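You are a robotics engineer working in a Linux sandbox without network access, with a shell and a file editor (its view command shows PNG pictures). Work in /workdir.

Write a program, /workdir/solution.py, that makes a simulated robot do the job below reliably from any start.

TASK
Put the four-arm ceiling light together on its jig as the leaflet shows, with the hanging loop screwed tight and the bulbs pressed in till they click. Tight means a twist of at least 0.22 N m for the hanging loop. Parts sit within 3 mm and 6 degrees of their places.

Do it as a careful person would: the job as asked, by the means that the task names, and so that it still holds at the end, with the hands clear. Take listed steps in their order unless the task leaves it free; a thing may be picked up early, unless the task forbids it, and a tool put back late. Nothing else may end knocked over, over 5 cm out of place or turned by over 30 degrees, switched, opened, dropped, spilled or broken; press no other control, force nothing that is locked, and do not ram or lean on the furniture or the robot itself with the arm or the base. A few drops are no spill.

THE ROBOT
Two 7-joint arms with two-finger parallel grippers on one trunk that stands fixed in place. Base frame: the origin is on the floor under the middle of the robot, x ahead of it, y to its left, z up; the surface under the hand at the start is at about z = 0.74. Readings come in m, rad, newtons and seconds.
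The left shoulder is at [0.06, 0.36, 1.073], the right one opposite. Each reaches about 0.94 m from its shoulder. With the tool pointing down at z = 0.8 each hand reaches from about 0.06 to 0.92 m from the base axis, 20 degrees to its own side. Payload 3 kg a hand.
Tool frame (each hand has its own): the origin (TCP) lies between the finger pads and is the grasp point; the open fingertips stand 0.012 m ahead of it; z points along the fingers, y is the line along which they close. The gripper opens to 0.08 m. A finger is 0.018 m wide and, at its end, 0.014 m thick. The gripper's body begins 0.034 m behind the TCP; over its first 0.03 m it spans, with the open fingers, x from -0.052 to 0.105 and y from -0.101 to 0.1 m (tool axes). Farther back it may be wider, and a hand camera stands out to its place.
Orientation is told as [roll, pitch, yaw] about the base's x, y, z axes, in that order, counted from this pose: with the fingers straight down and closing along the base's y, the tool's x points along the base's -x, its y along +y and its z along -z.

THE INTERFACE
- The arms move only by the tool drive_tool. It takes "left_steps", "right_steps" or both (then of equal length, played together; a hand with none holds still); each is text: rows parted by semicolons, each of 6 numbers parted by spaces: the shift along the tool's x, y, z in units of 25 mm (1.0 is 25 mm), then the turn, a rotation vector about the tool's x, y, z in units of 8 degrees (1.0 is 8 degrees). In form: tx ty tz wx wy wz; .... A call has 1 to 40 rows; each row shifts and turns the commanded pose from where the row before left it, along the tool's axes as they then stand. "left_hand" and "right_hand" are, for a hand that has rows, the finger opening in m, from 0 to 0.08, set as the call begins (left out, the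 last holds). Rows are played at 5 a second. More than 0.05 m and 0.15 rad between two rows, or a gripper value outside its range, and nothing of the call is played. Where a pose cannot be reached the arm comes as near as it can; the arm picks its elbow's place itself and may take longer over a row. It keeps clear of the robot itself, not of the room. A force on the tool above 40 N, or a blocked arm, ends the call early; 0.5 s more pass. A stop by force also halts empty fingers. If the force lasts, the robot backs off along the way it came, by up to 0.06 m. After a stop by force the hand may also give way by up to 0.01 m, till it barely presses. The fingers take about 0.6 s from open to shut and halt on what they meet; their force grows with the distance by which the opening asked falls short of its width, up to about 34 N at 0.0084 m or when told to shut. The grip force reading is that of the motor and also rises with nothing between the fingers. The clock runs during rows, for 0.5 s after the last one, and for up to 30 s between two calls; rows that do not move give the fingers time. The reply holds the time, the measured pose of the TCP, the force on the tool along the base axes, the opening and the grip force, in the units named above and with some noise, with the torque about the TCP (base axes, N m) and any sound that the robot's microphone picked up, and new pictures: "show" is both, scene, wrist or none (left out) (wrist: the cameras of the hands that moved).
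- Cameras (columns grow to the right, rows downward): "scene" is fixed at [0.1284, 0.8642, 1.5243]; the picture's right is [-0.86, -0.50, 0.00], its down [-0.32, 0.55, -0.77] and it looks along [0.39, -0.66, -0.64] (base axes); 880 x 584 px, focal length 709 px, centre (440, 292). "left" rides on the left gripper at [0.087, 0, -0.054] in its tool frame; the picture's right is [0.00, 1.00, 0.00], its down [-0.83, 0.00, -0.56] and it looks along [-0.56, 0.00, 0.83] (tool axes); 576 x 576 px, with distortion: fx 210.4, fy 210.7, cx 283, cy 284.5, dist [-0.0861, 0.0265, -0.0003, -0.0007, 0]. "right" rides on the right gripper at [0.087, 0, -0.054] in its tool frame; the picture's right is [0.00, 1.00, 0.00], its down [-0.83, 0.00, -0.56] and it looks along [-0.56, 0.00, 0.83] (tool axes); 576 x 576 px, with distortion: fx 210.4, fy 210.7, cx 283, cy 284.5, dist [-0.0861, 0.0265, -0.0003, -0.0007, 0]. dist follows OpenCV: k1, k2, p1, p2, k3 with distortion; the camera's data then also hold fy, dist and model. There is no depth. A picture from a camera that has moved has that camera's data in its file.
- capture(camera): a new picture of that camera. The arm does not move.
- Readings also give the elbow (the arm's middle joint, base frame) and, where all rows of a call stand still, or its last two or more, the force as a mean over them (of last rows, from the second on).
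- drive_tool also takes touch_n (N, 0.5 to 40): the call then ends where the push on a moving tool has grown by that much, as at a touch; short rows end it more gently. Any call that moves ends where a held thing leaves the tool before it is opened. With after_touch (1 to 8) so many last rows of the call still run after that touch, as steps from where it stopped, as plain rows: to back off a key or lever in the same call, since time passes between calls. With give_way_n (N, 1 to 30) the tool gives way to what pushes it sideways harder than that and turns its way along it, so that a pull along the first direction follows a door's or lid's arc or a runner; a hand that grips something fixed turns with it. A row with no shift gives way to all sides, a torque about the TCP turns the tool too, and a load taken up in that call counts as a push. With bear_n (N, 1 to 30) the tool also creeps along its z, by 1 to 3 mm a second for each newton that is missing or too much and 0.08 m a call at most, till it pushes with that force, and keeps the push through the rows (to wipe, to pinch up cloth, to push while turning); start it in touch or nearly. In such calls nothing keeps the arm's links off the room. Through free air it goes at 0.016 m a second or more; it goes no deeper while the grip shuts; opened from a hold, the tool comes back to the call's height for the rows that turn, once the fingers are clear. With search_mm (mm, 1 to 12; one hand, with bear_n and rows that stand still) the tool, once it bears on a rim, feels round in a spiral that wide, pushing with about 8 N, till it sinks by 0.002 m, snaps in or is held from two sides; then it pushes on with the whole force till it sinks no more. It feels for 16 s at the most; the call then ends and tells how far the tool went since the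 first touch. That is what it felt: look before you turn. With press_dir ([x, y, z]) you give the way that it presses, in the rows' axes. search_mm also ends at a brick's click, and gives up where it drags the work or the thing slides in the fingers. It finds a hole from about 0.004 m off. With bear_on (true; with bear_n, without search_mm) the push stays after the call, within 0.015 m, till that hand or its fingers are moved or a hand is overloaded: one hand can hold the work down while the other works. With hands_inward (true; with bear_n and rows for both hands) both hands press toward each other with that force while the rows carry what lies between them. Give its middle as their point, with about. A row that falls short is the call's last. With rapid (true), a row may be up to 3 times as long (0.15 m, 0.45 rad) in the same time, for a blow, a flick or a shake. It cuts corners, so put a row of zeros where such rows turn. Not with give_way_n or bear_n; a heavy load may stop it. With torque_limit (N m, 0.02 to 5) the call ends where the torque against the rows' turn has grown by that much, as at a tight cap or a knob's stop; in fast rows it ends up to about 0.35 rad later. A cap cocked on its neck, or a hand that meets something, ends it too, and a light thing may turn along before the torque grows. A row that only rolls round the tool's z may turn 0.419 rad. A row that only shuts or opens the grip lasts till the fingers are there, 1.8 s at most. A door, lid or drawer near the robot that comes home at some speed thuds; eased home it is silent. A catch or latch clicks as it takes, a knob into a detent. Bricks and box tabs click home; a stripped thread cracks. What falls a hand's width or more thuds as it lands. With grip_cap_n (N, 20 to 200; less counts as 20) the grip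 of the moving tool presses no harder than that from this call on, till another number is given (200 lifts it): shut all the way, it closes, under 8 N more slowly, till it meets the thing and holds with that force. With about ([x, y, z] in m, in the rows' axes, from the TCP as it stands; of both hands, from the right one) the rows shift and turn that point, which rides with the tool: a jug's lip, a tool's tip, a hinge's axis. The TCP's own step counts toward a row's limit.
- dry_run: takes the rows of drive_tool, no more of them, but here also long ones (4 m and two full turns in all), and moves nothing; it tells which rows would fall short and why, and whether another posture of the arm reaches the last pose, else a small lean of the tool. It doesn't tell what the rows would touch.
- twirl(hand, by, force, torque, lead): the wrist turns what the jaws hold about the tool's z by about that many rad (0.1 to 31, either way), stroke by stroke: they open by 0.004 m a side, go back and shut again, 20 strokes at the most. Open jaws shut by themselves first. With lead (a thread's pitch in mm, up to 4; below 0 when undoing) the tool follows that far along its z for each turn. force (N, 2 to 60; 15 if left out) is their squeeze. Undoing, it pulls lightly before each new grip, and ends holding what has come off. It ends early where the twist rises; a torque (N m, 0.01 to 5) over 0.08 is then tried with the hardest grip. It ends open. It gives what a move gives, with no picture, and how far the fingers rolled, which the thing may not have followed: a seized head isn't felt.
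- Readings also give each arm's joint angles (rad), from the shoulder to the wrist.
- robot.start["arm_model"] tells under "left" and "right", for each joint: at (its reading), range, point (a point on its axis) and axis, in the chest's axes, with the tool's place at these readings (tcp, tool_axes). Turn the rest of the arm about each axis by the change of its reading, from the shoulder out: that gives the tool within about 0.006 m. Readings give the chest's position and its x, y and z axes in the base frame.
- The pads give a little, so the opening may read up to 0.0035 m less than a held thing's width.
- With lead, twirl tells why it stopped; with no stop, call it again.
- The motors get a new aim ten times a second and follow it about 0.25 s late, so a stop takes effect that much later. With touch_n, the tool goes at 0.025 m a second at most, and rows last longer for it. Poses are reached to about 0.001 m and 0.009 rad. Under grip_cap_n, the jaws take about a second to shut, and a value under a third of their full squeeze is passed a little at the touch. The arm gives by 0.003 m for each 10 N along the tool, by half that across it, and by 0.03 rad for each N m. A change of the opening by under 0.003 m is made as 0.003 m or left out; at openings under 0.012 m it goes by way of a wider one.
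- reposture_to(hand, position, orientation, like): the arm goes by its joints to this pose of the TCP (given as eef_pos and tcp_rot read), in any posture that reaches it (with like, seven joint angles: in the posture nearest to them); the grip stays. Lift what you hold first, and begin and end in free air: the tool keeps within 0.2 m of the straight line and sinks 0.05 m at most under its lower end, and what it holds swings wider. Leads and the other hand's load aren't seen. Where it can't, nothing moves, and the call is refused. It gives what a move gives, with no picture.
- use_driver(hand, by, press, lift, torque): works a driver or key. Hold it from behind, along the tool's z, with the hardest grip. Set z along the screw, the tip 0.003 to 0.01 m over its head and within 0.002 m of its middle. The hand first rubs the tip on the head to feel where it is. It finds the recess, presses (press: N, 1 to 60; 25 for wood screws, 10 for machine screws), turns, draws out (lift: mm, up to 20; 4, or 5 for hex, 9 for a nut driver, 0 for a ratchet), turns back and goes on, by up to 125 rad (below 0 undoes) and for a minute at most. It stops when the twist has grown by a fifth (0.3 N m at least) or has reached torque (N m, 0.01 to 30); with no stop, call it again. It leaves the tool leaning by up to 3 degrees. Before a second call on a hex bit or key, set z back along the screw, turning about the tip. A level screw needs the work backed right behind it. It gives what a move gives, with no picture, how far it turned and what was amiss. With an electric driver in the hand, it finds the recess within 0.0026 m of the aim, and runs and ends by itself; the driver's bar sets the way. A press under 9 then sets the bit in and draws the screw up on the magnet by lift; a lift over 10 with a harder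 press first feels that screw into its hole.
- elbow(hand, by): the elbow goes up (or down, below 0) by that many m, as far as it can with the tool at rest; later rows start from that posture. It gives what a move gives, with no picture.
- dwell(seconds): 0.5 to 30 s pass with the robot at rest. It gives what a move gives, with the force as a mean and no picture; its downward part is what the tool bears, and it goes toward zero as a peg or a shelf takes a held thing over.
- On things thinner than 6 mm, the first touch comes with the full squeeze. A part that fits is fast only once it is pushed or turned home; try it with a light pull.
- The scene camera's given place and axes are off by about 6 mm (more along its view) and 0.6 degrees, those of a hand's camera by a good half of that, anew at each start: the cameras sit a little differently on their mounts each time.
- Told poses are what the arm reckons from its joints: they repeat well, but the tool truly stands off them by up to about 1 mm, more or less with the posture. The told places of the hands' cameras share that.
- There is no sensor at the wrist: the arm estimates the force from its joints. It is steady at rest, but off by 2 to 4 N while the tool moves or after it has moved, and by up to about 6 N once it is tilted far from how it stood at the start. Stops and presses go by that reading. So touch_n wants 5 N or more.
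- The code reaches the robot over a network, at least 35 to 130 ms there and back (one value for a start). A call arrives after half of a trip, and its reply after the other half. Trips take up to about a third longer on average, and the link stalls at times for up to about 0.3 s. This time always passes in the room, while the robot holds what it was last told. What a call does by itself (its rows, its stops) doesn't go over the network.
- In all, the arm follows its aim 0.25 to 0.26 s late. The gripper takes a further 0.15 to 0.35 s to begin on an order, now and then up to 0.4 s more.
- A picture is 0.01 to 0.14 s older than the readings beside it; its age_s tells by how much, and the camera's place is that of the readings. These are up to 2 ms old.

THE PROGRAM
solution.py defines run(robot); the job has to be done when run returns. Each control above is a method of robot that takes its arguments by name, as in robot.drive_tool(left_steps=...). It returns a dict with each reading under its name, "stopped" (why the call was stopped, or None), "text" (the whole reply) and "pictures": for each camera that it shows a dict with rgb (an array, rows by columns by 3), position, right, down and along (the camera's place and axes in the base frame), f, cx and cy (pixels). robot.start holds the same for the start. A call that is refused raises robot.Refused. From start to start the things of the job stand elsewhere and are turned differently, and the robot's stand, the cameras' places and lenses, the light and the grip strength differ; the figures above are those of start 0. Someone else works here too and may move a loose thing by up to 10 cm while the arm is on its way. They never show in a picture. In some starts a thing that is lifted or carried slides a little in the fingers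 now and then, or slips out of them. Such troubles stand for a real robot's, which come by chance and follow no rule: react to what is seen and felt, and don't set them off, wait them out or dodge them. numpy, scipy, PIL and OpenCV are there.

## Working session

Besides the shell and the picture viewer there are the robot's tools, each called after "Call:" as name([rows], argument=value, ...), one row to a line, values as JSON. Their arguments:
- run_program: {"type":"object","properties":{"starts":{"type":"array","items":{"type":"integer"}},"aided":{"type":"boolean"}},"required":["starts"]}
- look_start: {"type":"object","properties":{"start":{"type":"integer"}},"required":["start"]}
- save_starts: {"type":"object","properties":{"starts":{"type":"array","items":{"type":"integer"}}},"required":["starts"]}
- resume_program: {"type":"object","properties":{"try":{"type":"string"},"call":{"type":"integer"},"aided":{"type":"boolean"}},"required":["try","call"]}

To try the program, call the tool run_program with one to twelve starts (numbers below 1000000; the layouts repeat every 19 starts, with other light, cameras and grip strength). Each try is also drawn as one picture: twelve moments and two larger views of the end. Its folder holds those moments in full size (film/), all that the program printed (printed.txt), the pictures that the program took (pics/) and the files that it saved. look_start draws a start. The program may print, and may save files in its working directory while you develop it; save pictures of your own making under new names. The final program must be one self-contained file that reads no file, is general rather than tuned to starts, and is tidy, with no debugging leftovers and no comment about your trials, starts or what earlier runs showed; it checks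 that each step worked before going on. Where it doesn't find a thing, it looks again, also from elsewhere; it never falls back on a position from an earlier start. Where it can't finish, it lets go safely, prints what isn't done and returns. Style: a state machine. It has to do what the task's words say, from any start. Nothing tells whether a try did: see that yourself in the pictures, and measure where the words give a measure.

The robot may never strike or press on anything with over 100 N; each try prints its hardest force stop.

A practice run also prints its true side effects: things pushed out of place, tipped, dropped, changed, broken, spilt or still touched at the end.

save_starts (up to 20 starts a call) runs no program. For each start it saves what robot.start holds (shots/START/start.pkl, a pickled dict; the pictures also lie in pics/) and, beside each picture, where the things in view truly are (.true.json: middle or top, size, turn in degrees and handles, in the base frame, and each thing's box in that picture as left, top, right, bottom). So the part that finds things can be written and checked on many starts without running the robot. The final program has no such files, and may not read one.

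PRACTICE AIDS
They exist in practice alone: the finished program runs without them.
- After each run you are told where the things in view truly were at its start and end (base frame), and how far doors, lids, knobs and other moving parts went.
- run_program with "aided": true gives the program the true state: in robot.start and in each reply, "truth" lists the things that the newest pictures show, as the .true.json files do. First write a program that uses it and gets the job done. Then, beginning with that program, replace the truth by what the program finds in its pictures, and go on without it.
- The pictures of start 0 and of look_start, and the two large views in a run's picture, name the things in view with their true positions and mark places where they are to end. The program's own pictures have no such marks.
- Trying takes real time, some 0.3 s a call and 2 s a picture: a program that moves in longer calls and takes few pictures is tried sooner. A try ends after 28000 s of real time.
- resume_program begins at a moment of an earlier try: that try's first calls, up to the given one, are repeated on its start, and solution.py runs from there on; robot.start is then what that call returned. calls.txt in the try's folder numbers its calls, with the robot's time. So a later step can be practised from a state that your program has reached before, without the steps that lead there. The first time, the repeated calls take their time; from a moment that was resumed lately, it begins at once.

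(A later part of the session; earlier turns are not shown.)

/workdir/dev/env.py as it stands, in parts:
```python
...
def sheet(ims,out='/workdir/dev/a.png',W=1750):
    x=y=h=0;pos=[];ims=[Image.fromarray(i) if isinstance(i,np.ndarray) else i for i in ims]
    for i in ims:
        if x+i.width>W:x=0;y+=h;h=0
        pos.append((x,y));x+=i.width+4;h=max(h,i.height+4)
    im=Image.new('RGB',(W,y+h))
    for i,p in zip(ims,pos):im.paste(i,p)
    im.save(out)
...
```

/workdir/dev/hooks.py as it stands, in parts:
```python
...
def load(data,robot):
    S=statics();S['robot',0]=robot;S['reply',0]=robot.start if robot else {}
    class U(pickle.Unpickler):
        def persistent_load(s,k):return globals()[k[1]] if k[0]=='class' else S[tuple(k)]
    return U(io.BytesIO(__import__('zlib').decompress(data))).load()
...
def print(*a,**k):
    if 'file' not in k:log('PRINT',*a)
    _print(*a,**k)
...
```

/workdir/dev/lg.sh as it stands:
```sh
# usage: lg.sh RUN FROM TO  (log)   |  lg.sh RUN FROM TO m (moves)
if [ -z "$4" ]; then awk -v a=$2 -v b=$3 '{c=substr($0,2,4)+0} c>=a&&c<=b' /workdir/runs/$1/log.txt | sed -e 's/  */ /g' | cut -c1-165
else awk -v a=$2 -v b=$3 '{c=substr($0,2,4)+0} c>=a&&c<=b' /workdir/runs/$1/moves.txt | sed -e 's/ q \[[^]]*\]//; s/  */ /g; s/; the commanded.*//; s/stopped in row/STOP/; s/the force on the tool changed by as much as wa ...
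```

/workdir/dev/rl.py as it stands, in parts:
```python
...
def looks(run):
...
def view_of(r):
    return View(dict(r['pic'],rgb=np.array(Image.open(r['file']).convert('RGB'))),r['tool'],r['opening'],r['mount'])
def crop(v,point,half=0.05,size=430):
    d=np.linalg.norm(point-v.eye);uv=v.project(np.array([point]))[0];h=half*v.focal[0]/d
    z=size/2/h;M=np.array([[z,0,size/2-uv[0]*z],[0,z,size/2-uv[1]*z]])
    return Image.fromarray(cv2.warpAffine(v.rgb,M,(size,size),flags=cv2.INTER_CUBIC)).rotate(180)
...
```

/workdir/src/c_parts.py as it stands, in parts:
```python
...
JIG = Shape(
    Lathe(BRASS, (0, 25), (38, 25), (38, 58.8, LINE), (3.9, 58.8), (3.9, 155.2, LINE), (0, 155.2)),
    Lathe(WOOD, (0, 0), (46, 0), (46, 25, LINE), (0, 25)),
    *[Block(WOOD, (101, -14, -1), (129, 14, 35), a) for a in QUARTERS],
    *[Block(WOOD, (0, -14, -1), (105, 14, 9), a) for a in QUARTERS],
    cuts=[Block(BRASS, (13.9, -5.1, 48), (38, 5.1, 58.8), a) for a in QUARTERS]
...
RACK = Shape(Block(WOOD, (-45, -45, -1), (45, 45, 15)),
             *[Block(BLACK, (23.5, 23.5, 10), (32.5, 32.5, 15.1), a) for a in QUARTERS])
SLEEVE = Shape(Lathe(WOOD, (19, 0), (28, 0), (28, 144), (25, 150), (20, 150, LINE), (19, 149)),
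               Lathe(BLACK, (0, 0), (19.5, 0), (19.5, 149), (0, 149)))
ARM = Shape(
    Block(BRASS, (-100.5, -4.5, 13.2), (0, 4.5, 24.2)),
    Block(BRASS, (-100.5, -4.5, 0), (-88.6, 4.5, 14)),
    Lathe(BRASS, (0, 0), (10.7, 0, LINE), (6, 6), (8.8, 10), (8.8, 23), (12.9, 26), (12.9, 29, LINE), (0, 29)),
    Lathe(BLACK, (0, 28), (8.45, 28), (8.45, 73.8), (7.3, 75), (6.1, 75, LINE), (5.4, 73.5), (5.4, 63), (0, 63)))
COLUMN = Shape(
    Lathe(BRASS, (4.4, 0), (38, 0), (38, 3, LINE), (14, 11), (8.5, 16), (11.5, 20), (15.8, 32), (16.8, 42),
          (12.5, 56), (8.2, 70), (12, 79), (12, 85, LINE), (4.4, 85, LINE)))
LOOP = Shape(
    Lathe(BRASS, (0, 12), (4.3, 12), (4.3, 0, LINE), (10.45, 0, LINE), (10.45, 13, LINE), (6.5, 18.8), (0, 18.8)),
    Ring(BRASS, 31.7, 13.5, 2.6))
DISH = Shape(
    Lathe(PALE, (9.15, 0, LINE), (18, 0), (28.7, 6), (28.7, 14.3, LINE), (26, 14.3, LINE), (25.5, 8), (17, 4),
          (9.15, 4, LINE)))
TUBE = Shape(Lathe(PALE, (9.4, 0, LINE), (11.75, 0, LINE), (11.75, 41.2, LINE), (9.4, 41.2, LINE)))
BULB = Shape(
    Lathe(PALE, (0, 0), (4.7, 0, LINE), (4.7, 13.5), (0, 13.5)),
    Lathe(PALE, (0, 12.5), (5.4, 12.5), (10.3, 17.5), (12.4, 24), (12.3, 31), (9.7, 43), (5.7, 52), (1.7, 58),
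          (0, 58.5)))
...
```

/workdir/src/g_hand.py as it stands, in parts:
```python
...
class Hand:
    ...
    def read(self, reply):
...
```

View /workdir/dev/a.png

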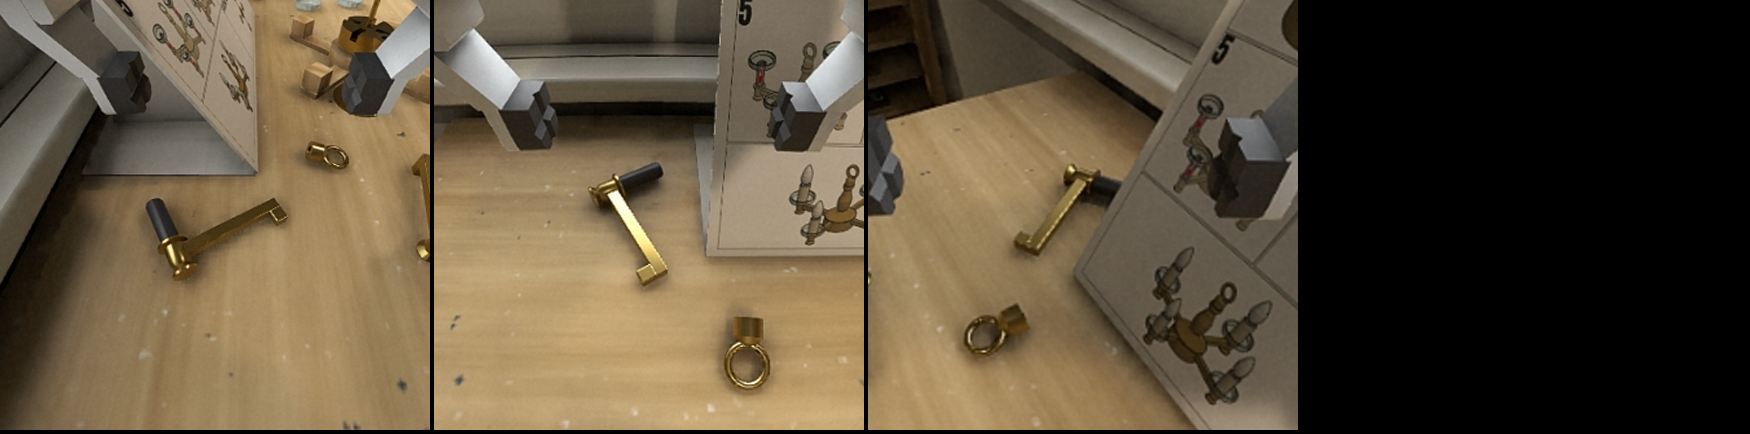

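```bash
cd /workdir; cat > dev/v6.py <<'E'
import pickle,numpy as np,collections
W=dict(JIG=1,RACK=1,SLEEVE=1,ARM=4,COLUMN=1,LOOP=1,DISH=4,TUBE=4,BULB=4)
R=sum((pickle.load(open(f'/workdir/dev/ver{p}.pkl','rb')) for p in (0,1)),[])
tr=collections.defaultdict(list);fa=collections.defaultdict(list)
def drop(vs):
    vs=[v for v in vs if v[1]>=12]
    if len(vs)>3:vs=sorted(vs)[1:]
    return sum(s*n for s,n in vs)/max(1,sum(n for s,n in vs))
for run,rec,truth in R:
    for sh in W:
        own=sorted([r for r in rec if r[0]==sh],key=lambda r:-r[2]);k=[]
        for r in own:
            if any(np.linalg.norm(r[1]-o[1])<0.02 for o in k):continue
            (tr if len(k)<W[sh] else fa)[sh].append((round(r[2],2),round(drop(r[3]),2),run[2:].replace('_start','.')));k.append(r)
for sh in W:
    print(sh,'true',sorted(tr[sh])[:4]);print('   false',sorted(fa[sh],key=lambda r:-r[1])[:4])
E
python dev/v6.py; cat /tmp/o0 /tmp/o1 | grep -v "'ARM': 4, 'DISH': 4, 'BULB': 4, 'TUBE': 4, 'JIG': 1, 'RACK': 1, 'SLEEVE': 1, 'COLUMN': 1, 'LOOP': 1" | cut -c1-150; grep -h -B12 "slipped" runs/02[456]*/log.txt | grep -c injected;  grep -h "slipped" runs/02[456]*/log.txt | wc -l
```

```text
JIG true [(0.48, 0.51, '6.14'), (0.52, 0.53, '6.11'), (0.55, 0.56, '6.13'), (0.55, 0.59, '6.16')]
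   false []
RACK true [(0.56, 0.58, '5.9'), (0.56, 0.59, '6.9'), (0.58, 0.59, '6.15'), (0.6, 0.61, '5.6')]
   false [(0.4, 0.43, '5.8'), (0.38, 0.42, '6.13'), (0.35, 0.39, '4.0'), (0.4, 0.39, '5.7')]
SLEEVE true [(0.45, 0.48, '6.15'), (0.49, 0.51, '6.14'), (0.5, 0.53, '5.6'), (0.51, 0.53, '4.0')]
   false []
ARM true [(0.41, 0.49, '6.11'), (0.5, 0.53, '6.11'), (0.57, 0.59, '6.13'), (0.57, 0.61, '6.14')]
   false [(0.34, 0.38, '6.11'), (0.37, 0.37, '5.7'), (0.34, 0.34, '5.7'), (0.32, 0.33, '6.17')]
COLUMN true [(0.63, 0.66, '6.13'), (0.65, 0.68, '6.11'), (0.66, 0.69, '5.10'), (0.69, 0.7, '6.14')]
   false [(0.26, 0.31, '5.3'), (0.28, 0.29, '5.2'), (0.25, 0.26, '6.11')]
LOOP true [(0.48, 0.5, '6.11'), (0.49, 0.51, '6.13'), (0.51, 0.53, '5.4'), (0.53, 0.54, '6.14')]
   false [(0.35, 0.36, '5.8'), (0.33, 0.34, '6.18'), (0.33, 0.34, '5.8'), (0.33, 0.34, '6.9')]
DISH true [(0.43, 0.46, '6.11'), (0.44, 0.46, '5.9'), (0.46, 0.48, '6.9'), (0.46, 0.49, '6.9')]
   false [(0.3, 0.31, '5.7'), (0.26, 0.27, '5.2'), (0.25, 0.27, '5.8'), (0.25, 0.26, '5.3')]
TUBE true [(0.47, 0.47, '6.11'), (0.47, 0.49, '6.11'), (0.47, 0.49, '6.15'), (0.48, 0.49, '6.11')]
   false [(0.42, 0.42, '6.12'), (0.39, 0.39, '5.8'), (0.32, 0.39, '6.13'), (0.33, 0.37, '5.5')]
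BULB true [(0.52, 0.56, '6.15'), (0.52, 0.58, '6.11'), (0.55, 0.59, '5.6'), (0.55, 0.6, '6.16')]
   false [(0.41, 0.43, '6.9'), (0.39, 0.41, '6.18'), (0.38, 0.41, '5.2'), (0.38, 0.4, '4.1')]
026_start11 Counter({'DISH': 4, 'BULB': 4, 'TUBE': 4, 'ARM': 3, 'JIG': 1, 'RACK': 1, 'SLEEVE': 1, 'COLUMN': 1, 'LOOP': 1})
50
62
```

```bash
cd /workdir; grep -h "NOTE tumbled" runs/026*/log.txt | sed 's/  */ /g' | cut -c1-170; for s in ARM COLUMN LOOP DISH TUBE BULB; do echo $s $(cat runs/02[456]*/log.txt | grep -A12 "APPROACH" | grep "support $s" | sed 's/.*\] \(0\.[0-9]*\|None\).*/\1/' | sort | head -8); done; for f in runs/02[456]*/log.txt; do awk -v f=$f '/injected drop/{inj=1} /MOVE/{inj=0} /CARRY/{c=substr($0,7,7)+0} /slipped out/{ if(!inj) print f,$0,substr($0,7,7)-c}' $f; done | sed 's/  */ /g; s/runs.//; s/.log.txt//'
```

```text
[ 111 409] NOTE tumbled ARM 3 (array([456.6, -30.4, 770.7]), 0.67, 'ERR [0.6 0.6 0.7] tilt 95.0/96 dyaw 0.3') cpu 13
[ 215 715] NOTE tumbled TUBE 3 None cpu 7
[ 519 1515] NOTE tumbled DISH 3 (array([768.4, -37. , 851.5]), 0.77, '') cpu 7
[ 532 1583] NOTE tumbled DISH 3 (array([ 660.2, -118.6, 900.8]), 0.81, '') cpu 4
[ 630 1936] NOTE tumbled DISH 3 (array([783.5, -44.7, 887.6]), 0.81, '') cpu 5
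[ 710 2261] NOTE tumbled DISH 16 (array([708.4, -36.3, 747.5]), 0.58, '') cpu 11
[ 311 1030] NOTE tumbled COLUMN 3 (array([670.2, 91.9, 782.3]), 0.56, 'ERR [ 0.2 -0.1 0.3] tilt 146.2/146') cpu 9
[ 64 279] NOTE tumbled DISH 3 (array([774.8, 50.4, 782.1]), 0.68, 'ERR [-0.2 0.4 -0. ] tilt 0.1/0') cpu 7
[ 83 341] NOTE tumbled DISH 3 (array([813.1, 5.2, 850.1]), 0.7, 'ERR [ 38.2 -44.7 68. ] tilt 72.7/0') cpu 7
[ 136 526] NOTE tumbled DISH 3 (array([646.5, -1.5, 746.6]), 0.51, 'ERR [-0.5 0.5 -0.2] tilt 176.0/180') cpu 6
[ 574 1606] NOTE tumbled BULB 3 None cpu 6
[ 582 1644] NOTE tumbled BULB 6 None cpu 5
[ 622 1808] NOTE tumbled BULB 16 None cpu 8
[ 662 1983] NOTE tumbled BULB 32 None cpu 13
[ 728 2201] NOTE tumbled BULB 3 None cpu 5
[ 737 2241] NOTE tumbled BULB 6 None cpu 6
[ 776 2407] NOTE tumbled BULB 16 None cpu 6
[ 816 2580] NOTE tumbled BULB 32 None cpu 11
[ 899 2889] NOTE tumbled BULB 16 None cpu 8
[ 939 3067] NOTE tumbled BULB 32 None cpu 12
[ 98 396] NOTE tumbled TUBE 3 None cpu 6
ARM 0.35 0.4 0.46 0.47 0.5 0.51 0.53 0.54
COLUMN 0.11 0.12 0.62 0.65 0.66 0.68 0.7 0.71
LOOP 0.45 0.5 0.51 0.53 0.53 0.54 0.54 0.54
DISH 0.03 0.04 0.05 0.05 0.08 0.09 0.13 0.13
TUBE 0.05 0.05 0.14 0.55 0.56 0.56 0.57 0.58
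BULB 0.13 0.49 0.5 0.56 0.57 0.57 0.58 0.59
024_start0 [ 147 495] PRINT The hanging loop slipped out of the fingers. 3
025_start2 [ 379 1092] PRINT The candle tube slipped out of the fingers. 4
025_start4 [ 53 249] PRINT The hanging loop slipped out of the fingers. 4
025_start4 [ 200 770] PRINT The arm slipped out of the fingers. 5
025_start7 [ 48 219] PRINT The dish slipped out of the fingers. 219
025_start7 [ 142 496] PRINT The arm slipped out of the fingers. 4
026_start12 [ 278 915] PRINT The column slipped out of the fingers. 4
026_start13 [ 314 996] PRINT The hanging loop slipped out of the fingers. 34
026_start13 [ 330 1046] PRINT The hanging loop slipped out of the fingers. 4
026_start13 [ 345 1098] PRINT The hanging loop slipped out of the fingers. 56
026_start14 [ 122 461] PRINT The candle tube slipped out of the fingers. 4
026_start14 [ 304 1006] PRINT The column slipped out of the fingers. 7
```

```bash
cd /workdir; sh dev/lg.sh 026_start13 296 375 | grep -v settle | grep -v "support \(ARM\|DISH\|TUBE\|BULB\)"; sh dev/lg.sh 026_start13 308 314 m;  sh dev/lg.sh 026_start13 339 345 m
```

```text
[ 296 954] support LOOP [775. 272.6 747.5] 0.61 
[ 296 954] GRASP
[ 298 959] lower gap -0.3 xy [-0.2 0.1] F [-1.3 -1.1 1.1] 
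[ 299 961] grip w 29.8
[ 300 962] CARRY
[ 301 969] SET_DOWN
[ 304 974] lower gap 4.8 xy [ 0.9 -0.2] F [-1.4 -0.2 1.4] stop
[ 307 978] support LOOP [780.1 376.2 747.1] 0.59 
[ 307 978] CHOOSE
[ 307 978] MOVE left LOOP [780.1 376.2 747.1] cost 0.4 along 8 aside 0 skew 0 pitch 45 open 35 yaw -248 -> SEAT [700.5 79.7 890.5] cpu 0.1
[ 307 978] APPROACH
[ 309 988] support LOOP [779.4 376.9 747.1] 0.54 
[ 309 988] GRASP
[ 311 992] lower gap 0.7 xy [ 0.1 -0.6] F [-0.4 3.5 2.9] 
[ 312 994] grip w 19.9
[ 313 995] ! ['stopped in row 4 (left hand): the held thing left the tool; the commanded pose is now the measured one']
[ 314 996] PRINT The hanging loop slipped out of the fingers.
[ 315 998] SEARCH
[ 322 1026] NOTE found LOOP [776.4 382.1 748.1] 0.53 
[ 322 1026] missing {} cal 2 cpu 1.5
[ 322 1026] CHOOSE
[ 322 1026] MOVE left LOOP [776.4 382.1 748.1] cost 0.5 along 8 aside 0 skew 0 pitch 45 open 35 yaw -240 -> SEAT [700.5 79.7 890.5] cpu 0.1
[ 322 1026] APPROACH
[ 324 1034] support LOOP [776.3 381.5 748.1] 0.56 
[ 324 1034] GRASP
[ 326 1039] lower gap 0.7 xy [-0.5 -0.6] F [0.5 1.3 4.7] 
[ 327 1040] grip w 19.9
[ 328 1042] CARRY
[ 329 1045] ! ['heard: thud', 'stopped in row 11 (left hand): the held thing left the tool; the commanded pose is now the measured one']
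[ 329 1045] ROUTE FAILED left [700.7 85.4 919.5] stopped in row 11 (left hand): the held thing left the tool; the commanded pose is now the measured one
[ 330 1046] PRINT The hanging loop slipped out of the fingers.
[ 331 1048] SEARCH
[ 338 1078] NOTE found LOOP [788.4 289.7 747.4] 0.54 
[ 338 1078] missing {} cal 2 cpu 1.8
[ 338 1078] CHOOSE
[ 338 1078] MOVE left LOOP [788.4 289.7 747.4] cost 3.1 along 32 aside 0 skew 35 pitch -12 open 46 yaw -58 -> ASIDE [780. 356.7 752.7] cpu 0.9
[ 338 1078] APPROACH
[ 340 1088] support LOOP [788.3 289. 747.5] 0.56 
[ 340 1088] GRASP
[ 342 1093] lower gap -0.4 xy [0.7 0.4] F [ 0.3 -2.1 3.1] 
[ 343 1095] grip w 29.8
[ 344 1096] ! ['stopped in row 4 (left hand): the held thing left the tool; the commanded pose is now the measured one']
[ 345 1098] PRINT The hanging loop slipped out of the fingers.
[ 346 1099] SEARCH
[ 352 1124] NOTE found LOOP [786.2 292.1 748.3] 0.53 
[ 352 1124] missing {} cal 2 cpu 1.8
[ 352 1124] CHOOSE
[ 352 1124] MOVE left LOOP [786.2 292.1 748.3] cost 3.0 along 32 aside 0 skew 35 pitch -12 open 46 yaw -49 -> ASIDE [780. 356.7 752.7] cpu 0.9
[ 352 1124] APPROACH
[ 354 1134] support LOOP [786.1 292.2 748.1] 0.54 
[ 354 1134] GRASP
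[ 356 1138] lower gap 0.6 xy [0.1 0.1] F [0.4 0. 1.7] 
[ 357 1140] grip w 29.3
[ 358 1142] CARRY
[ 359 1145] SET_DOWN
[ 362 1150] lower gap 5.0 xy [ 1.1 -0.9] F [-0.3 0.7 2.1] stop
[ 365 1154] support LOOP [781.5 378.8 747.1] 0.58 
[ 365 1154] CHOOSE
[ 365 1154] MOVE left LOOP [781.5 378.8 747.1] cost 0.5 along 8 aside 0 skew 0 pitch 45 open 35 yaw -259 -> SEAT [700.5 79.7 890.5] cpu 0.1
[ 365 1154] APPROACH
[ 367 1163] support LOOP [780.5 379.6 746.9] 0.55 
[ 367 1163] GRASP
[ 369 1168] lower gap 1.0 xy [0.4 0.4] F [0.1 2. 2.2] 
[ 370 1170] grip w 20.0
[ 371 1171] CARRY
[ 373 1182] INSERT
[ 374 1183] hold True sup 0.62 moved [ 0.1 0.6 -1.2] [0.8 0.4 0.4] 
[ 374 1183] seat sup 0.57 moved [ 0.3 -0.2 0.3] [ 0. 0. -0.] [700.8 79.5 890.8]
[ 375 1184] lower gap 0.7 xy [0.1 0. ] F [1.4 4.6 2.8] 
[ 308 986.5] l 37 {'left_hand': 0.0349} -> [786.1 362. 827.5] [ -0.2 45. 111.7] F [-0.1 2.1 1.3] T [-0.06, -0.08, -0.1] w 34.9 
[ 309 987.5] l 2 {'show': 'wrist'} -> [786.1 361.8 827.6] [ -0.2 45. 111.6] F [-0. 2.2 1.3] T [-0.06, -0.07, -0.11] w 34.9 
[ 310 988.6] l 2 {} -> [785.3 362.4 815.1] [ -0.2 45. 112.1] F [1.4 2.9 2.7] T [0.05, 0.1, 0.0] w 34.9 
[ 311 992.5] l 16 {'touch_n': 7} -> [785.3 362. 757.5] [ -0.2 44.9 112.1] F [-0.4 3.5 2.9] T [0.14, -0.17, -0.01] w 34.9 
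[ 312 993.5] l 1 {'left_hand': 0.0} -> [785.3 362. 757.5] [ -0.2 44.9 112.1] F [-0.5 3.5 3. ] T [0.17, -0.18, -0.04] w 19.9 
[ 313 994.8] l 4 {} -> [785.2 361.9 792.7] [ -0.2 44.9 112.1] F [ 0.2 2.4 -0.1] T [-0.18, -0.03, -0.24] w 0.0 ['STOP 4 (left hand): the held thing left the tool
[ 314 996.2] l 4 {} -> [785.3 361.9 792.8] [ -0.2 44.9 112.1] F [ 0.2 2.4 -0.1] T [-0.18, -0.03, -0.23] w 0.0 
[ 339 1087.2] l 29 {'left_hand': 0.0462} -> [789. 297. 825.6] [ 0. -11.8 -58.5] F [-0.1 1. 0.7] T [0.04, 0.01, 0.2] w 45.9 
[ 340 1088.2] l 2 {'show': 'wrist'} -> [789. 297. 825.6] [ 0. -11.8 -58.5] F [-0.1 1.1 0.7] T [0.0, 0.04, 0.19] w 45.9 
[ 341 1089.4] l 2 {} -> [788.7 297.5 812.2] [ 0. -12.1 -56.2] F [0.6 0.3 2. ] T [-0.02, 0.11, -0.08] w 45.9 
[ 342 1093.2] l 16 {'touch_n': 7} -> [789.1 297. 754.2] [ 0. -12.1 -56.2] F [ 0.3 -2.1 3.1] T [0.47, 0.07, 0.05] w 45.9 
[ 343 1094.9] l 1 {'left_hand': 0.0} -> [789.1 297.1 754.3] [ 0. -12.2 -56.2] F [-0.1 -2.2 3.7] T [0.32, 0.05, 0.0] w 29.8 
[ 344 1096.2] l 4 {} -> [788.4 296.8 788.7] [ 0. -12.1 -56.3] F [-0.5 1.3 -1. ] T [0.09, -0.19, -0.15] w 0.0 ['STOP 4 (left hand): the held thing left the tool
[ 345 1097.6] l 4 {} -> [788.5 296.7 788.8] [ 0. -12.1 -56.3] F [-0.6 1.3 -0.9] T [0.1, -0.19, -0.14] w 0.0 
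```

```bash
cd /workdir; cat > dev/v7.py <<'E'
import pickle,glob,re,numpy as np
for d in sorted(glob.glob('/workdir/runs/02[456]_start*')):
    try:f=open(d+'/looks.pkl','rb')
    except:continue
    L=[]
    while True:
        try:L.append(pickle.load(f))
        except EOFError:break
    log=open(d+'/log.txt').read().split('\n')
    moves=[(int(l[1:5]),l) for l in log if 'MOVE ' in l]
    for a,b in zip(L,L[1:]):
        for t in a['truth']:
            same=[u for u in b['truth'] if u['name']==t['name']]
            old=[u for u in a['truth'] if u['name']==t['name']]
            if len(same)!=len(old) or not same:continue
            c=np.array(t['centre'])
            if min(np.linalg.norm(c-u['centre']) for u in same)<0.006:continue
            new=max(same,key=lambda u:min(np.linalg.norm(np.array(u['centre'])-o['centre']) for o in old))
            if abs(new['centre'][2]-c[2])>0.002 or c[2]>0.79:continue
            m=[l for k,l in moves if k<b['call']]
            print(d[-11:],a['call'],b['call'],t['name'],c*1e3,np.array(new['centre'])*1e3,'tool',np.round(b['tool'][:3,3]*1e3),re.sub(' +',' ',m[-1][14:60]) if m else '')
E
python dev/v7.py
```

```text
/024_start0 48 58 candle bulb [731.  -9. 752.] [ 440. -161.  752.] tool [ 441. -160.  825.]  MOVE left BULB [732.5 -8.4 752.5] cost 1.7 
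/024_start0 302 309 glass dish [615. -40. 747.] [536. -56. 747.] tool [615. -40. 828.]  MOVE right DISH [615.5 -39.1 747.1] cost 0.6
/024_start0 512 521 candle bulb [ 718. -186.  752.] [ 640. -140.  752.] tool [ 640. -140.  823.]  MOVE right BULB [ 717.8 -185.4 752.7] cost 
/024_start0 545 555 candle bulb [ 883. -138.  752.] [ 637. -139.  752.] tool [ 640. -140.  828.]  MOVE right BULB [ 883.1 -138.9 752.6] cost 
/024_start1 527 536 candle bulb [ 665. -179.  752.] [ 523. -259.  752.] tool [ 521. -261.  827.]  MOVE right BULB [ 663.9 -179.8 752.1] cost 
025_start10 163 170 brass column [575. 276. 783.] [597. 322. 783.] tool [576. 275. 890.]  MOVE right COLUMN [575.3 274.5 782.5] cost 0
/025_start2 373 382 candle tube [ 671. -303.  760.] [ 644. -271.  760.] tool [ 665. -264.  900.]  MOVE right TUBE [ 669.9 -303.9 760.6] cost 
/025_start5 329 335 glass dish [ 860. -437.  747.] [ 912. -487.  747.] tool [ 862. -438.  827.]  MOVE right DISH [ 861.2 -438.5 747.1] cost 
/025_start8 44 51 glass dish [770. -54. 747.] [ 755. -115.  747.] tool [747. -65. 835.]  MOVE right DISH [769.9 -52.6 747.1] cost 4.1
026_start12 272 281 brass column [738. 440. 783.] [747. 353. 783.] tool [781. 340. 900.]  MOVE left COLUMN [737.6 440.5 782.5] cost 0.
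026_start12 287 299 brass column [747. 353. 783.] [748. 338. 783.] tool [782. 334. 900.]  MOVE left COLUMN [747.3 352.6 782.5] cost 0.
026_start12 503 516 glass dish [ 713. -151.  747.] [ 661. -181.  747.] tool [700. -94. 901.]  MOVE right DISH [ 713.3 -151.1 747.1] cost 
026_start12 670 683 candle bulb [ 515. -247.  752.] [ 615. -222.  752.] tool [ 606. -223.  901.]  MOVE right BULB [ 514. -247. 752.2] cost 
026_start12 689 702 candle bulb [ 504. -364.  752.] [ 634. -441.  752.] tool [ 582. -347.  900.]  MOVE right BULB [ 502.7 -364.2 751.7] cost 
026_start13 114 126 light arm [680. 300. 777.] [690. 273. 777.] tool [729. 275. 900.]  MOVE left ARM [680.5 299. 777.5] cost 0.4 a
026_start13 133 145 light arm [734. 519. 777.] [738. 469. 777.] tool [774. 471. 900.]  MOVE left ARM [734.1 518.9 777.5] cost 0.4 a
026_start13 199 211 brass column [918. 379. 783.] [718. 406. 783.] tool [800. 448. 930.]  MOVE left COLUMN [917.8 378.7 782.5] cost 0.
026_start13 484 496 glass dish [510. -31. 747.] [556. -18. 747.] tool [603. -24. 899.]  MOVE left DISH [509.9 -31.3 747.1] cost 0.5 
026_start14 167 179 light arm [713. 201. 777.] [697. 187. 777.] tool [736.  10. 930.]  MOVE right ARM [713. 200.9 777.5] cost 0.6 
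026_start14 262 274 brass column [609. 366. 783.] [521. 308. 783.] tool [661. 353. 900.]  MOVE left COLUMN [610. 366.7 782.5] cost 0.
026_start14 280 292 brass column [521. 308. 783.] [527. 308. 783.] tool [561. 307. 901.]  MOVE left COLUMN [521.9 308.4 782.5] cost 0.
026_start14 298 307 brass column [527. 308. 783.] [670.  92. 782.] tool [647. 202. 900.]  MOVE left COLUMN [527.8 307.6 782.5] cost 0.
026_start15 67 79 glass dish [598. 115. 747.] [647.  -2. 747.] tool [670.  25. 899.]  MOVE left DISH [598.3 115.2 747.1] cost 1.7 
026_start15 67 79 candle tube [644.  -3. 760.] [635. -47. 760.] tool [670.  25. 899.]  MOVE left DISH [598.3 115.2 747.1] cost 1.7 
026_start15 269 281 light arm [790. 339. 777.] [781. 307. 777.] tool [788. 330. 900.]  MOVE left ARM [789.8 338.4 777.5] cost 0.5 a
026_start15 532 539 glass dish [481. 181. 747.] [513. 260. 747.] tool [481. 180. 828.]  MOVE left DISH [480.5 181. 747.1] cost 0.6 
026_start16 121 133 light arm [630. 423. 777.] [651. 413. 777.] tool [679. 409. 899.]  MOVE left ARM [629.9 422.6 777.5] cost 0.4 a
026_start16 156 168 light arm [651. 413. 777.] [689. 329. 777.] tool [733. 327. 899.]  MOVE left ARM [650.6 412.1 777.5] cost 0.4 a
026_start16 190 202 brass column [352. 186. 783.] [382. 175. 783.] tool [426. 148. 900.]  MOVE left COLUMN [352. 185.8 782.5] cost 0.
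026_start16 208 220 brass column [382. 175. 783.] [440. 135. 783.] tool [455. 139. 900.]  MOVE left COLUMN [381.5 174.3 782.5] cost 0.
026_start16 393 399 candle bulb [ 713. -216.  752.] [ 695. -393.  752.] tool [ 591. -367.  830.]  MOVE right DISH [ 590. -368.4 747.1] cost 
026_start16 399 412 glass dish [ 589. -369.  747.] [ 611. -325.  747.] tool [ 657. -322.  900.]  MOVE right DISH [ 590. -368.4 747.1] cost 
026_start16 418 426 candle bulb [ 695. -393.  752.] [ 713. -216.  752.] tool [568. 162. 887.]  MOVE right DISH [ 596.5 -259.8 747.1] cost 
026_start16 450 453 candle bulb [ 713. -216.  752.] [ 695. -393.  752.] tool [ 614. -325.  827.]  MOVE right DISH [ 612.9 -325.5 747.1] cost 
026_start16 453 460 candle bulb [ 695. -393.  752.] [ 713. -216.  752.] tool [731. 162. 886.]  MOVE right DISH [ 612.9 -325.5 747.1] cost 
026_start16 469 476 candle bulb [ 713. -216.  752.] [ 695. -393.  752.] tool [568. 161. 901.]  MOVE right TUBE [379.5 320.8 760.6] cost 0.4
026_start16 484 487 candle bulb [ 695. -393.  752.] [ 713. -216.  752.] tool [ 482. -333.  844.]  MOVE right TUBE [ 482.8 -333.1 760.6] cost 
026_start16 487 494 candle bulb [ 713. -216.  752.] [ 695. -393.  752.] tool [731.  -1. 904.]  MOVE right TUBE [ 482.8 -333.1 760.6] cost 
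026_start16 501 503 candle bulb [ 695. -393.  752.] [ 713. -216.  752.] tool [ 560. -118.  843.]  MOVE right TUBE [ 559. -118.4 760.6] cost 
026_start16 503 516 candle tube [ 558. -118.  760.] [570. -69. 760.] tool [605. -50. 902.]  MOVE right TUBE [ 559. -118.4 760.6] cost 
026_start16 503 516 candle bulb [ 713. -216.  752.] [ 695. -393.  752.] tool [605. -50. 902.]  MOVE right TUBE [ 559. -118.4 760.6] cost 
026_start16 516 518 candle bulb [ 695. -393.  752.] [ 713. -216.  752.] tool [578. -98. 899.]  MOVE right TUBE [ 559. -118.4 760.6] cost 
026_start16 518 520 candle bulb [ 713. -216.  752.] [ 695. -393.  752.] tool [528. -70. 899.]  MOVE right TUBE [ 559. -118.4 760.6] cost 
026_start16 520 523 candle bulb [ 695. -393.  752.] [ 713. -216.  752.] tool [ 936. -313.  844.]  MOVE right TUBE [ 935.6 -312.7 760.6] cost 
026_start16 555 558 candle bulb [ 713. -216.  752.] [ 695. -393.  752.] tool [441. -60. 828.]  MOVE right BULB [440.3 -59.4 752.4] cost 0.3
026_start16 558 570 candle bulb [ 695. -393.  752.] [ 241. -137.  752.] tool [497. -65. 900.]  MOVE right BULB [440.3 -59.4 752.4] cost 0.3
026_start16 558 570 candle bulb [440. -61. 752.] [ 241. -137.  752.] tool [497. -65. 900.]  MOVE right BULB [440.3 -59.4 752.4] cost 0.3
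026_start16 572 574 candle bulb [ 713. -216.  752.] [ 695. -393.  752.] tool [ 428. -105.  901.]  MOVE right BULB [440.3 -59.4 752.4] cost 0.3
026_start16 712 724 candle bulb [ 695. -393.  752.] [ 639. -343.  752.] tool [ 684. -338.  901.]  MOVE right BULB [ 695.5 -392.5 752.8] cost 
026_start17 63 76 glass dish [552.  37. 747.] [518.  19. 747.] tool [687. 122. 901.]  MOVE left ARM [573.6 500.7 777.5] cost 0.5 a
026_start17 63 76 candle tube [474.  -1. 760.] [433. -19. 760.] tool [687. 122. 901.]  MOVE left ARM [573.6 500.7 777.5] cost 0.5 a
026_start17 137 150 light arm [380.  80. 750.] [334. 178. 750.] tool [440.  48. 900.]  MOVE left ARM [379.9 78.7 748.7] cost 1.7 a
026_start17 350 362 glass dish [518.  19. 747.] [543.  21. 747.] tool [576.  37. 899.]  MOVE right DISH [518. 20.4 747.1] cost 0.5
026_start18 366 372 candle tube [ 622. -285.  760.] [ 553. -327.  760.] tool [ 622. -286.  844.]  MOVE right TUBE [ 622.1 -285.1 760.6] cost 
```

```bash
cd /workdir; cat > dev/v8.py <<'E'
import re,glob,sys,numpy as np
for d in sorted(glob.glob('/workdir/runs/02[456]_start*')):
    prev={};out=[]
    for l in open(d+'/moves.txt'):
        m=re.match(r'\[ *(\d+) +[\d.]+\] (\w+) (\w) .*-> \[([^]]*)\] \[([^]]*)\].* q \[([^]]*)\]',l)
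        q=np.array(eval(m[6]));s=m[3];bad=abs(q[2])>1.0
        if bad!=prev.get(s,False):out.append(f"{m[1]}{s}{'+' if bad else '-'}"+(f" {m[4].split()} q{np.round(q,1).tolist()}" if bad else ''))
        prev[s]=bad
    if out:print(d[-11:],' | '.join(out).replace("'",''))
E
python dev/v8.py | cut -c1-600; for f in runs/02[456]*/log.txt; do awk '/INSPECT$/{on=1} on&&/support/{print}' $f; done | sed 's/.*support \([A-Z]*\).*\] \(0\.[0-9]*\|None\).*/\1 \2/' | sort | awk '{a[$1]=a[$1]" "$2} END{for(k in a)print k,substr(a[k],1,60)}'; sh dev/lg.sh 026_start16 228 245 m | cut -c1-130
```

```text
/024_start0 106l+ [580.1, 533.1, 876.1] q[-1.3, 0.6, 1.0, 2.2, -0.7, 0.8, -1.4] | 108l- | 162l+ [689.4, 141.2, 950.5] q[-0.7, 0.9, 1.1, 1.8, 0.3, 0.8, -1.6] | 173l- | 476r+ [608.8, -586., 1108.1] q[-1.3, 0.2, 1.0, 1.8, -0.2, 1.2, -0.1] | 477r- | 496r+ [621.3, 42.7, 894.6] q[-0.6, 1.5, 1.3, 1.8, -0.6, 0.7, -1.1] | 511r- | 528r+ [739.4, 27.7, 887.5] q[-0.3, 1.3, 1.1, 1.4, -0.6, 0.7, -0.9] | 544r- | 566l+ [723.8, 90., 978.5] q[-0.5, 1.0, 1.2, 1.5, -0.6, 1.1, -1.2] | 586l-
/024_start1 210l+ [701., 35.3, 920.3] q[-0.5, 1.1, 1.0, 1.6, 0.2, 0.9, -1.8] | 222l- | 490r+ [620.5, -55.3, 901.2] q[-0.6, 1.0, 1.1, 1.8, -0.0, 1.0, -1.8] | 504r- | 592l+ [750.4, 24.5, 983.3] q[-0.4, 0.9, 1.0, 1.6, -0.3, 0.5, -1.3] | 613l-
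025_start10 565l+ [557.8, -57.7, 937.4] q[-0.2, 1.0, 1.2, 1.6, -0.7, 1.3, -1.3] | 579l-
/025_start2 165l+ [700.8, 136.1, 920.5] q[-0.7, 1.1, 1.1, 1.6, 0.1, 1.0, -1.8] | 175l- | 390l+ [600.2, 519.5, 1150.] q[-1.4, -0.2, 1.1, 2.0, 0.0, 1.1, -0.3] | 391l- | 398l+ [762.8, 0.8, 947.5] q[-0.2, 1.1, 1.1, 1.3, -1.0, 1.0, 0.0] | 411l- | 420r+ [622.1, 27.6, 889.5] q[-0.4, 1.1, 1.1, 1.8, 0.1, 0.7, -1.3] | 439r- | 545l+ [729., 98.5, 978.2] q[-0.5, 1.0, 1.2, 1.5, -0.6, 1.1, -1.2] | 566l-
/025_start3 470r+ [730.6, -205.4, 896.4] q[-0.8, 1.0, 1.1, 2.0, 0.5, 0.1, -1.7] | 484r-
/025_start4 125r+ [618.6, -114.6, 1020.4] q[-0.5, 0.4, 1.1, 1.9, -0.4, 1.1, -1.8] | 126r- | 272r+ [699.3, -498.4, 1031.5] q[-1.1, 0.7, 1.1, 1.7, -0.6, 1.2, -1.2] | 276r- | 282r+ [499.5, -199.6, 980.3] q[-0.5, -0.3, 1.0, 2.8, 0.4, 0.1, 0.2] | 284r-
/025_start5 208r+ [651., -122.1, 935.3] q[-0.5, 0.7, 1.0, 1.8, -0.7, 1.0, -2.1] | 209r- | 383r+ [570.6, -201.8, 902.5] q[-0.9, 0.5, 1.1, 2.3, -0.2, 0.7, -1.5] | 388r- | 390r+ [569.4, -200.5, 886.6] q[-0.9, 0.5, 1.1, 2.3, -0.2, 0.6, -1.5] | 392r- | 518l+ [501.1, -60.9, 945.5] q[-0.3, 1.0, 1.2, 1.8, -0.4, 1.2, -1.2] | 536l- | 578l+ [682.8, -132.9, 970.9] q[0.2, 1.2, 1.0, 0.9, -0.8, 1.3, -1.9] | 579l-
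/025_start6 404r+ [527.6, 110.6, 949.4] q[-0.2, 1.0, 1.1, 1.7, 0.1, 1.0, -1.3] | 420r- | 445r+ [711.1, -296.7, 1110.6] q[-1.0, 0.3, 1.1, 1.9, 0.3, 0.8, -1.1] | 446r- | 503l+ [622., 68.9, 947.5] q[-0.5, 0.7, 1.0, 1.9, -0.3, 0.9, -1.1] | 520l-
/025_start8 471l+ [480.1, -15.1, 911.5] q[-0.3, 0.9, 1.2, 1.9, -0.9, 1.4, -1.0] | 489l- | 589l+ [829.5, 118.4, 898.] q[-0.5, 1.2, 1.0, 1.3, -0.2, 0.6, -1.2] | 604l-
/025_start9 420l+ [601.6, 375.2, 1105.] q[-1.1, -0.1, 1.1, 2.0, 0.1, 1.2, -0.7] | 421l- | 448r+ [567.7, -162.5, 875.8] q[-0.9, 0.9, 1.1, 2.0, 0.1, 1.0, -1.5] | 475r-
026_start12 193r+ [381.3, 194., 1045.6] q[0.0, 0.8, 1.2, 1.6, -0.2, 1.3, -1.4] | 201r- | 715r+ [729.1, -104.5, 896.2] q[-0.5, 0.9, 1.0, 1.9, 1.1, 0.1, -2.2] | 729r- | 783l+ [582.5, 462., 1127.9] q[-1.2, -0.3, 1.1, 2.1, -0.1, 1.0, -1.2] | 785l- | 791l+ [669.2, -30.5, 980.] q[-0.5, 1.2, 1.4, 1.6, -0.9, 0.9, -0.9] | 813l- | 815l+ [596.6, 372.5, 1108.] q[-1.7, 0.4, 1.8, 2.0, -0.4, 1.2, 0.6] | 818l-
026_start13 151l+ [450.7, 131.6, 877.3] q[-0.8, 0.4, 1.2, 2.4, -0.1, 0.8, -2.1] | 154l- | 156l+ [450.5, 130.6, 841.3] q[-0.6, 0.5, 1.0, 2.4, -0.2, 0.7, -2.0] | 158l- | 372l+ [715., 113.9, 918.6] q[-0.7, 1.2, 1.2, 1.6, -0.1, 0.9, -1.3] | 382l- | 388l+ [700., 79.7, 933.9] q[-0.3, 0.9, 1.0, 1.5, -0.8, 1.2, -1.8] | 390l- | 393l+ [700., 79.8, 933.8] q[-0.3, 0.9, 1.0, 1.5, -0.8, 1.2, -1.8] | 395l- | 483l+ [510.5, -32.5, 827.1] q[-0.2, 0.9, 1.0, 2.0, -1.0, 0.9, -2.3] | 485l- | 489l+ [547.7, -20.2, 987.2] q[-0.4, 0.7, 1.2, 1.9, -0.7, 1.1, -2.1] | 497l- | 575l+ [468.6, -134.3, 912.9] q[-0.0, 1.0, 1.2, 
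026_start14 107r+ [358.8, 259.7, 819.8] q[0.3, 1.2, 1.0, 1.5, -0.7, 1.0, -1.5] | 110r- | 112r+ [359.8, 260.6, 857.9] q[0.3, 1.1, 1.1, 1.5, -0.7, 1.1, -1.5] | 114r- | 158r+ [445.5, 277.5, 1020.5] q[0.5, 0.9, 1.0, 1.1, -0.8, 1.4, -2.3] | 159r-
026_start16 205l+ [363.9, 140.5, 900.1] q[-0.6, -0.7, 1.4, 2.7, 1.0, 0.9, 0.7] | 210l- | 212l+ [381.3, 175.4, 854.5] q[-0.7, 0.2, 1.2, 2.6, -0.3, 0.9, 0.2] | 219l- | 221l+ [421.3, 197.9, 900.3] q[-0.5, -0.2, 1.0, 2.7, 0.4, 0.6, -1.4] | 395l- | 682l+ [570.9, 164.2, 913.8] q[-0.8, 0.8, 1.0, 2.0, 0.3, 1.1, -2.1] | 684l- | 695r+ [580., -14.2, 892.2] q[-0.6, 1.1, 1.1, 1.9, 0.1, 0.8, -1.6] | 711r- | 842l+ [665.4, -5., 949.2] q[-0.4, 0.8, 1.0, 1.7, -0.5, 0.7, -1.2] | 852l- | 868l+ [700.6, 320.6, 1031.1] q[-0.9, 0.6, 1.2, 1.7, -0.6, 1.2, -2.4] | 870l-
026_start17 62l+ [531.4, 491.9, 876.8] q[-1.5, 0.7, 1.2, 2.2, -0.6, 1.1, -2.3] | 75l- | 83l+ [556.5, 9.4, 900.] q[-0.4, 0.9, 1.2, 1.9, -0.9, 1.1, -2.2] | 87l- | 113l+ [618.9, 211., 881.9] q[-0.8, 0.8, 1.1, 2.0, -0.9, 0.9, -2.4] | 125l- | 128l+ [348.5, 60.8, 785.3] q[-0.5, 0.8, 1.1, 2.4, -0.8, 0.8, -1.9] | 131l- | 133l+ [348.7, 61., 826.5] q[-0.6, 0.8, 1.2, 2.5, -0.7, 0.9, -1.9] | 170l- | 172r+ [398.5, 109.3, 1109.9] q[0.2, 0.2, 1.0, 1.9, -0.9, 1.5, -1.0] | 173r- | 189r+ [706.1, -356., 1172.9] q[-1.3, 0.1, 1.3, 1.9, 0.1, 0.8, -0.7] | 190r-
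026_start18 367l+ [670.2, 461., 1086.] q[-1.1, 0.3, 1.0, 1.8, -0.3, 1.2, 0.2] | 368l- | 373r+ [660.7, -294.9, 900.2] q[-0.9, 0.7, 1.1, 2.0, -0.8, 1.0, -2.3] | 375r- | 395r+ [627., -66.6, 946.9] q[-0.5, 1.0, 1.2, 1.6, -0.5, 1.2, -1.4] | 411r- | 453r+ [620.8, -54.6, 896.9] q[-0.7, 1.1, 1.1, 1.9, 0.2, 0.7, -1.8] | 465r- | 483r+ [780.4, -53.3, 896.8] q[-0.5, 1.2, 1.0, 1.7, -0.1, 0.0, -1.1] | 501r- | 526l+ [623.6, -78.6, 1020.1] q[-0.3, 1.0, 1.2, 1.5, -0.1, 1.1, 0.1] | 546l- | 588l+ [743.9, -1.3, 965.4] q[-0.1, 1.1, 1.0, 1.1, -0.7, 1.3, -2.6] | 589l-
/026_start9 212l+ [554.5, 356.9, 986.5] q[1.0, 0.1, -1.1, 2.2, 0.4, 1.1, -1.3] | 213l- | 215l+ [579.8, 680.3, 1059.3] q[0.4, 0.4, -1.1, 1.8, 0.3, 1.1, -0.8] | 217l-
DISH  0.51 0.52 0.52 0.52 0.52 0.53 0.55 0.56 0.56 0.56 0.56 0.56
ARM  0.55 0.55 0.57 0.58 0.58 0.59 0.6 0.61 0.61 0.62 0.62 0.63 
LOOP  0.52 0.61 0.61 0.61 0.62 0.62 0.62 0.68 0.71
BULB  0.3 0.47 0.49 0.53 0.54 0.56 0.57 0.57 0.6 0.6 0.6 0.6 0.61
JIG  0.5 0.52 0.55
TUBE  0.47 0.53 0.56 0.56 0.57 0.57 0.57 0.59 0.6 0.61 0.62 0.62 
COLUMN  0.58 0.62 0.62 0.63 0.63 0.65 0.66 0.68 0.69
[ 228 711.4] l 16 {'touch_n': 7} -> [438.4 136.1 819.7] [ 0. 20.1 -30. ] F [-0.7 -1.7 -1.5] T [0.03, 0.17, 0.01] w 38.1 
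[ 229 712.5] l 1 {'left_hand': 0.0} -> [438.4 136.2 819.6] [ 0.1 20.1 -30. ] F [-0.7 -1.6 -1.3] T [0.02, 0.12, 0.05] w 22.0 
[ 230 713.9] l 4 {} -> [438.1 137. 854.4] [ 0. 20.2 -30. ] F [-0.7 -0.2 -4.7] T [-0.2, 0.25, -0.01] w 22.0 
[ 231 722.5] l 39 {} -> [649.2 79.9 993.4] [ 0.2 19.9 -74.7] F [-0.8 -0.4 -3.7] T [0.0, 0.09, -0.03] w 22.0 
[ 232 723.5] l 2 {'show': 'wrist'} -> [649.1 80.1 993.5] [ 0.1 20.2 -75. ] F [-0.7 -0.3 -3.5] T [-0.1, 0.16, -0.02] w 22.0 
[ 233 725.5] l 4 {'touch_n': 7} -> [649.4 80.7 982.4] [ 0.2 19.8 -75. ] F [-1.1 -0.2 -3. ] T [-0.02, 0.04, 0.1] w 22.0 
[ 234 726.5] l 2 {'show': 'wrist'} -> [649.4 80.7 982.4] [ 0.2 19.8 -75. ] F [-1.1 -0.2 -3. ] T [-0.03, 0.04, 0.1] w 22.0 
[ 235 728.0] l 2 {'touch_n': 7} -> [648. 81.1 978.7] [ 0.2 19.7 -75. ] F [-0.7 -0.6 -3.4] T [0.13, -0.12, 0.1] w 22.0 
[ 236 734.0] l 27 {'touch_n': 7} -> [649.6 80.4 878.3] [ 0.2 19.8 -75. ] F [-0.2 0.7 -1.7] T [-0.14, 0.1, 0.03] w 22.0 ["STOP 27 (
[ 237 735.1] l 1 {'left_hand': 0.038} -> [649.5 80.3 878.2] [ 0.2 19.8 -75. ] F [-0.3 0.6 -2.1] T [-0.16, 0.06, 0.04] w 38.1 
[ 238 736.4] l 4 {} -> [649.6 80.7 922.9] [ 0.2 19.8 -75. ] F [ 0.1 -1.3 -3.5] T [0.2, 0.15, -0.05] w 38.1 
[ 239 737.4] l 2 {'show': 'wrist'} -> [649.7 80.8 922.9] [ 0.2 19.8 -75. ] F [ 0. -1.2 -3.6] T [0.2, 0.14, -0.07] w 38.1 
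[ 240 747.5] l 40 {'left_hand': 0.0349} -> [737.8 377.8 936.8] [ 5.8 34.1 -87.1] F [-0.8 -1.4 -2.7] T [0.14, -0.11, -0.05] w 35.0 
[ 241 754.1] l 30 {'left_hand': 0.0349} -> [845.8 565.5 828. ] [ 0. 45.1 -95.3] F [ 0.2 -1.3 -3.1] T [0.36, -0.01, -0.04] w 35.0 
[ 242 755.0] l 2 {'show': 'wrist'} -> [845.6 565.9 827.7] [ -0.1 45. -95.4] F [ 0.6 -1. -3.1] T [0.29, 0.01, -0.01] w 35.0 
[ 243 756.1] l 2 {} -> [845.6 566.7 815. ] [ -0.1 45. -90.4] F [ 0.7 -0.9 -1.7] T [-0.05, 0.19, 0.12] w 35.0 
[ 244 759.4] l 16 {'touch_n': 7} -> [843.6 566.4 765.6] [ -0.1 45. -90.4] F [-0.3 -0.8 -2.4] T [0.12, 0.01, -0.12] w 35.0 ['left h
[ 245 760.2] l 1 {'left_hand': 0.0349} -> [843.6 566.3 765.7] [ -0.1 45. -90.4] F [-0.2 -0.9 -2.3] T [0.12, 0.01, -0.11] w 35.0 
```

```bash
cd /workdir; sh dev/lg.sh 026_start14 80 98 | grep -v settle | tail -14; sh dev/lg.sh 026_start14 93 96 m; grep -h "stops so" runs/026_start14/*.txt | tail -1; cat > dev/v9.py <<'E'
exec(open('/workdir/dev/rl.py').read())
L=looks('026_start14')
ims=[]
for c,r in L.items():
    if 304<c<312:
        v=view_of(r);ims.append(crop(v,np.array([.670,.091,.78]),0.14,430))
sheet(ims)
E
python dev/v9.py
```

```text
[ 86 363] support BULB [ 738.3 -132.6 752.6] 0.6 ERR [1.3 0.9 0.7] tilt 92.9/94
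[ 86 363] support DISH [ 708.8 -211.7 747.1] 0.62 ERR [1.8 0.3 0. ] tilt 0.0/0
[ 86 363] GRASP
[ 88 368] lower gap -0.8 xy [0.1 0.1] F [-0.5 0.9 -2.6] 
[ 89 369] grip w 22.8
[ 90 370] CARRY
[ 92 385] SET_DOWN
[ 95 389] ! ['stopped in row 10 (right hand): the force on the tool passed its limit at 40 N (the readings are from after the stop); the commanded pose is now the m'
[ 95 389] lower gap 4.0 xy [0.2 0.6] F [-0.3 0.5 -0.2] stop
[ 98 393] support BULB [381.6 161.3 752.6] 0.6 ERR [1.8 1.3 0.7] tilt 93.3/94
[ 98 393] CHOOSE
[ 98 393] MOVE right TUBE [594.6 43.3 760.6] cost 3.6 along 47 aside 0 skew 0 pitch -20 open 38 yaw -15 -> ASIDE [360. 260. 740.] cpu 1.4
[ 98 393] APPROACH
[ 93 385.9] r 2 {'show': 'wrist'} -> [379.8 158.6 784.7] [ -0.1 0. -179.7] F [ 0.3 2. -1.7] T [-0.05, 0.15, 0.04] w 22.8 
[ 94 386.7] r 1 {} -> [380.2 159.7 784.4] [ -0.1 0. -179.7] F [ 0. 0.9 -0.6] T [0.03, 0.07, -0.01] w 22.8 
[ 95 389.2] r 10 {'touch_n': 5} -> [380.3 160.6 752.8] [ -0.1 0. -179.7] F [-0.3 0.5 -0.2] T [-0.11, -0.04, 0.03] w 22.8 ['STOP 10 (right hand): the force on the tool passed its limit at 40 N (the rea
[ 96 390.4] r 1 {'right_hand': 0.0388} -> [380.4 160.6 752.8] [ -0.1 0. -179.7] F [-0.4 1. -0.5] T [-0.18, -0.1, 0.04] w 38.8 
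```

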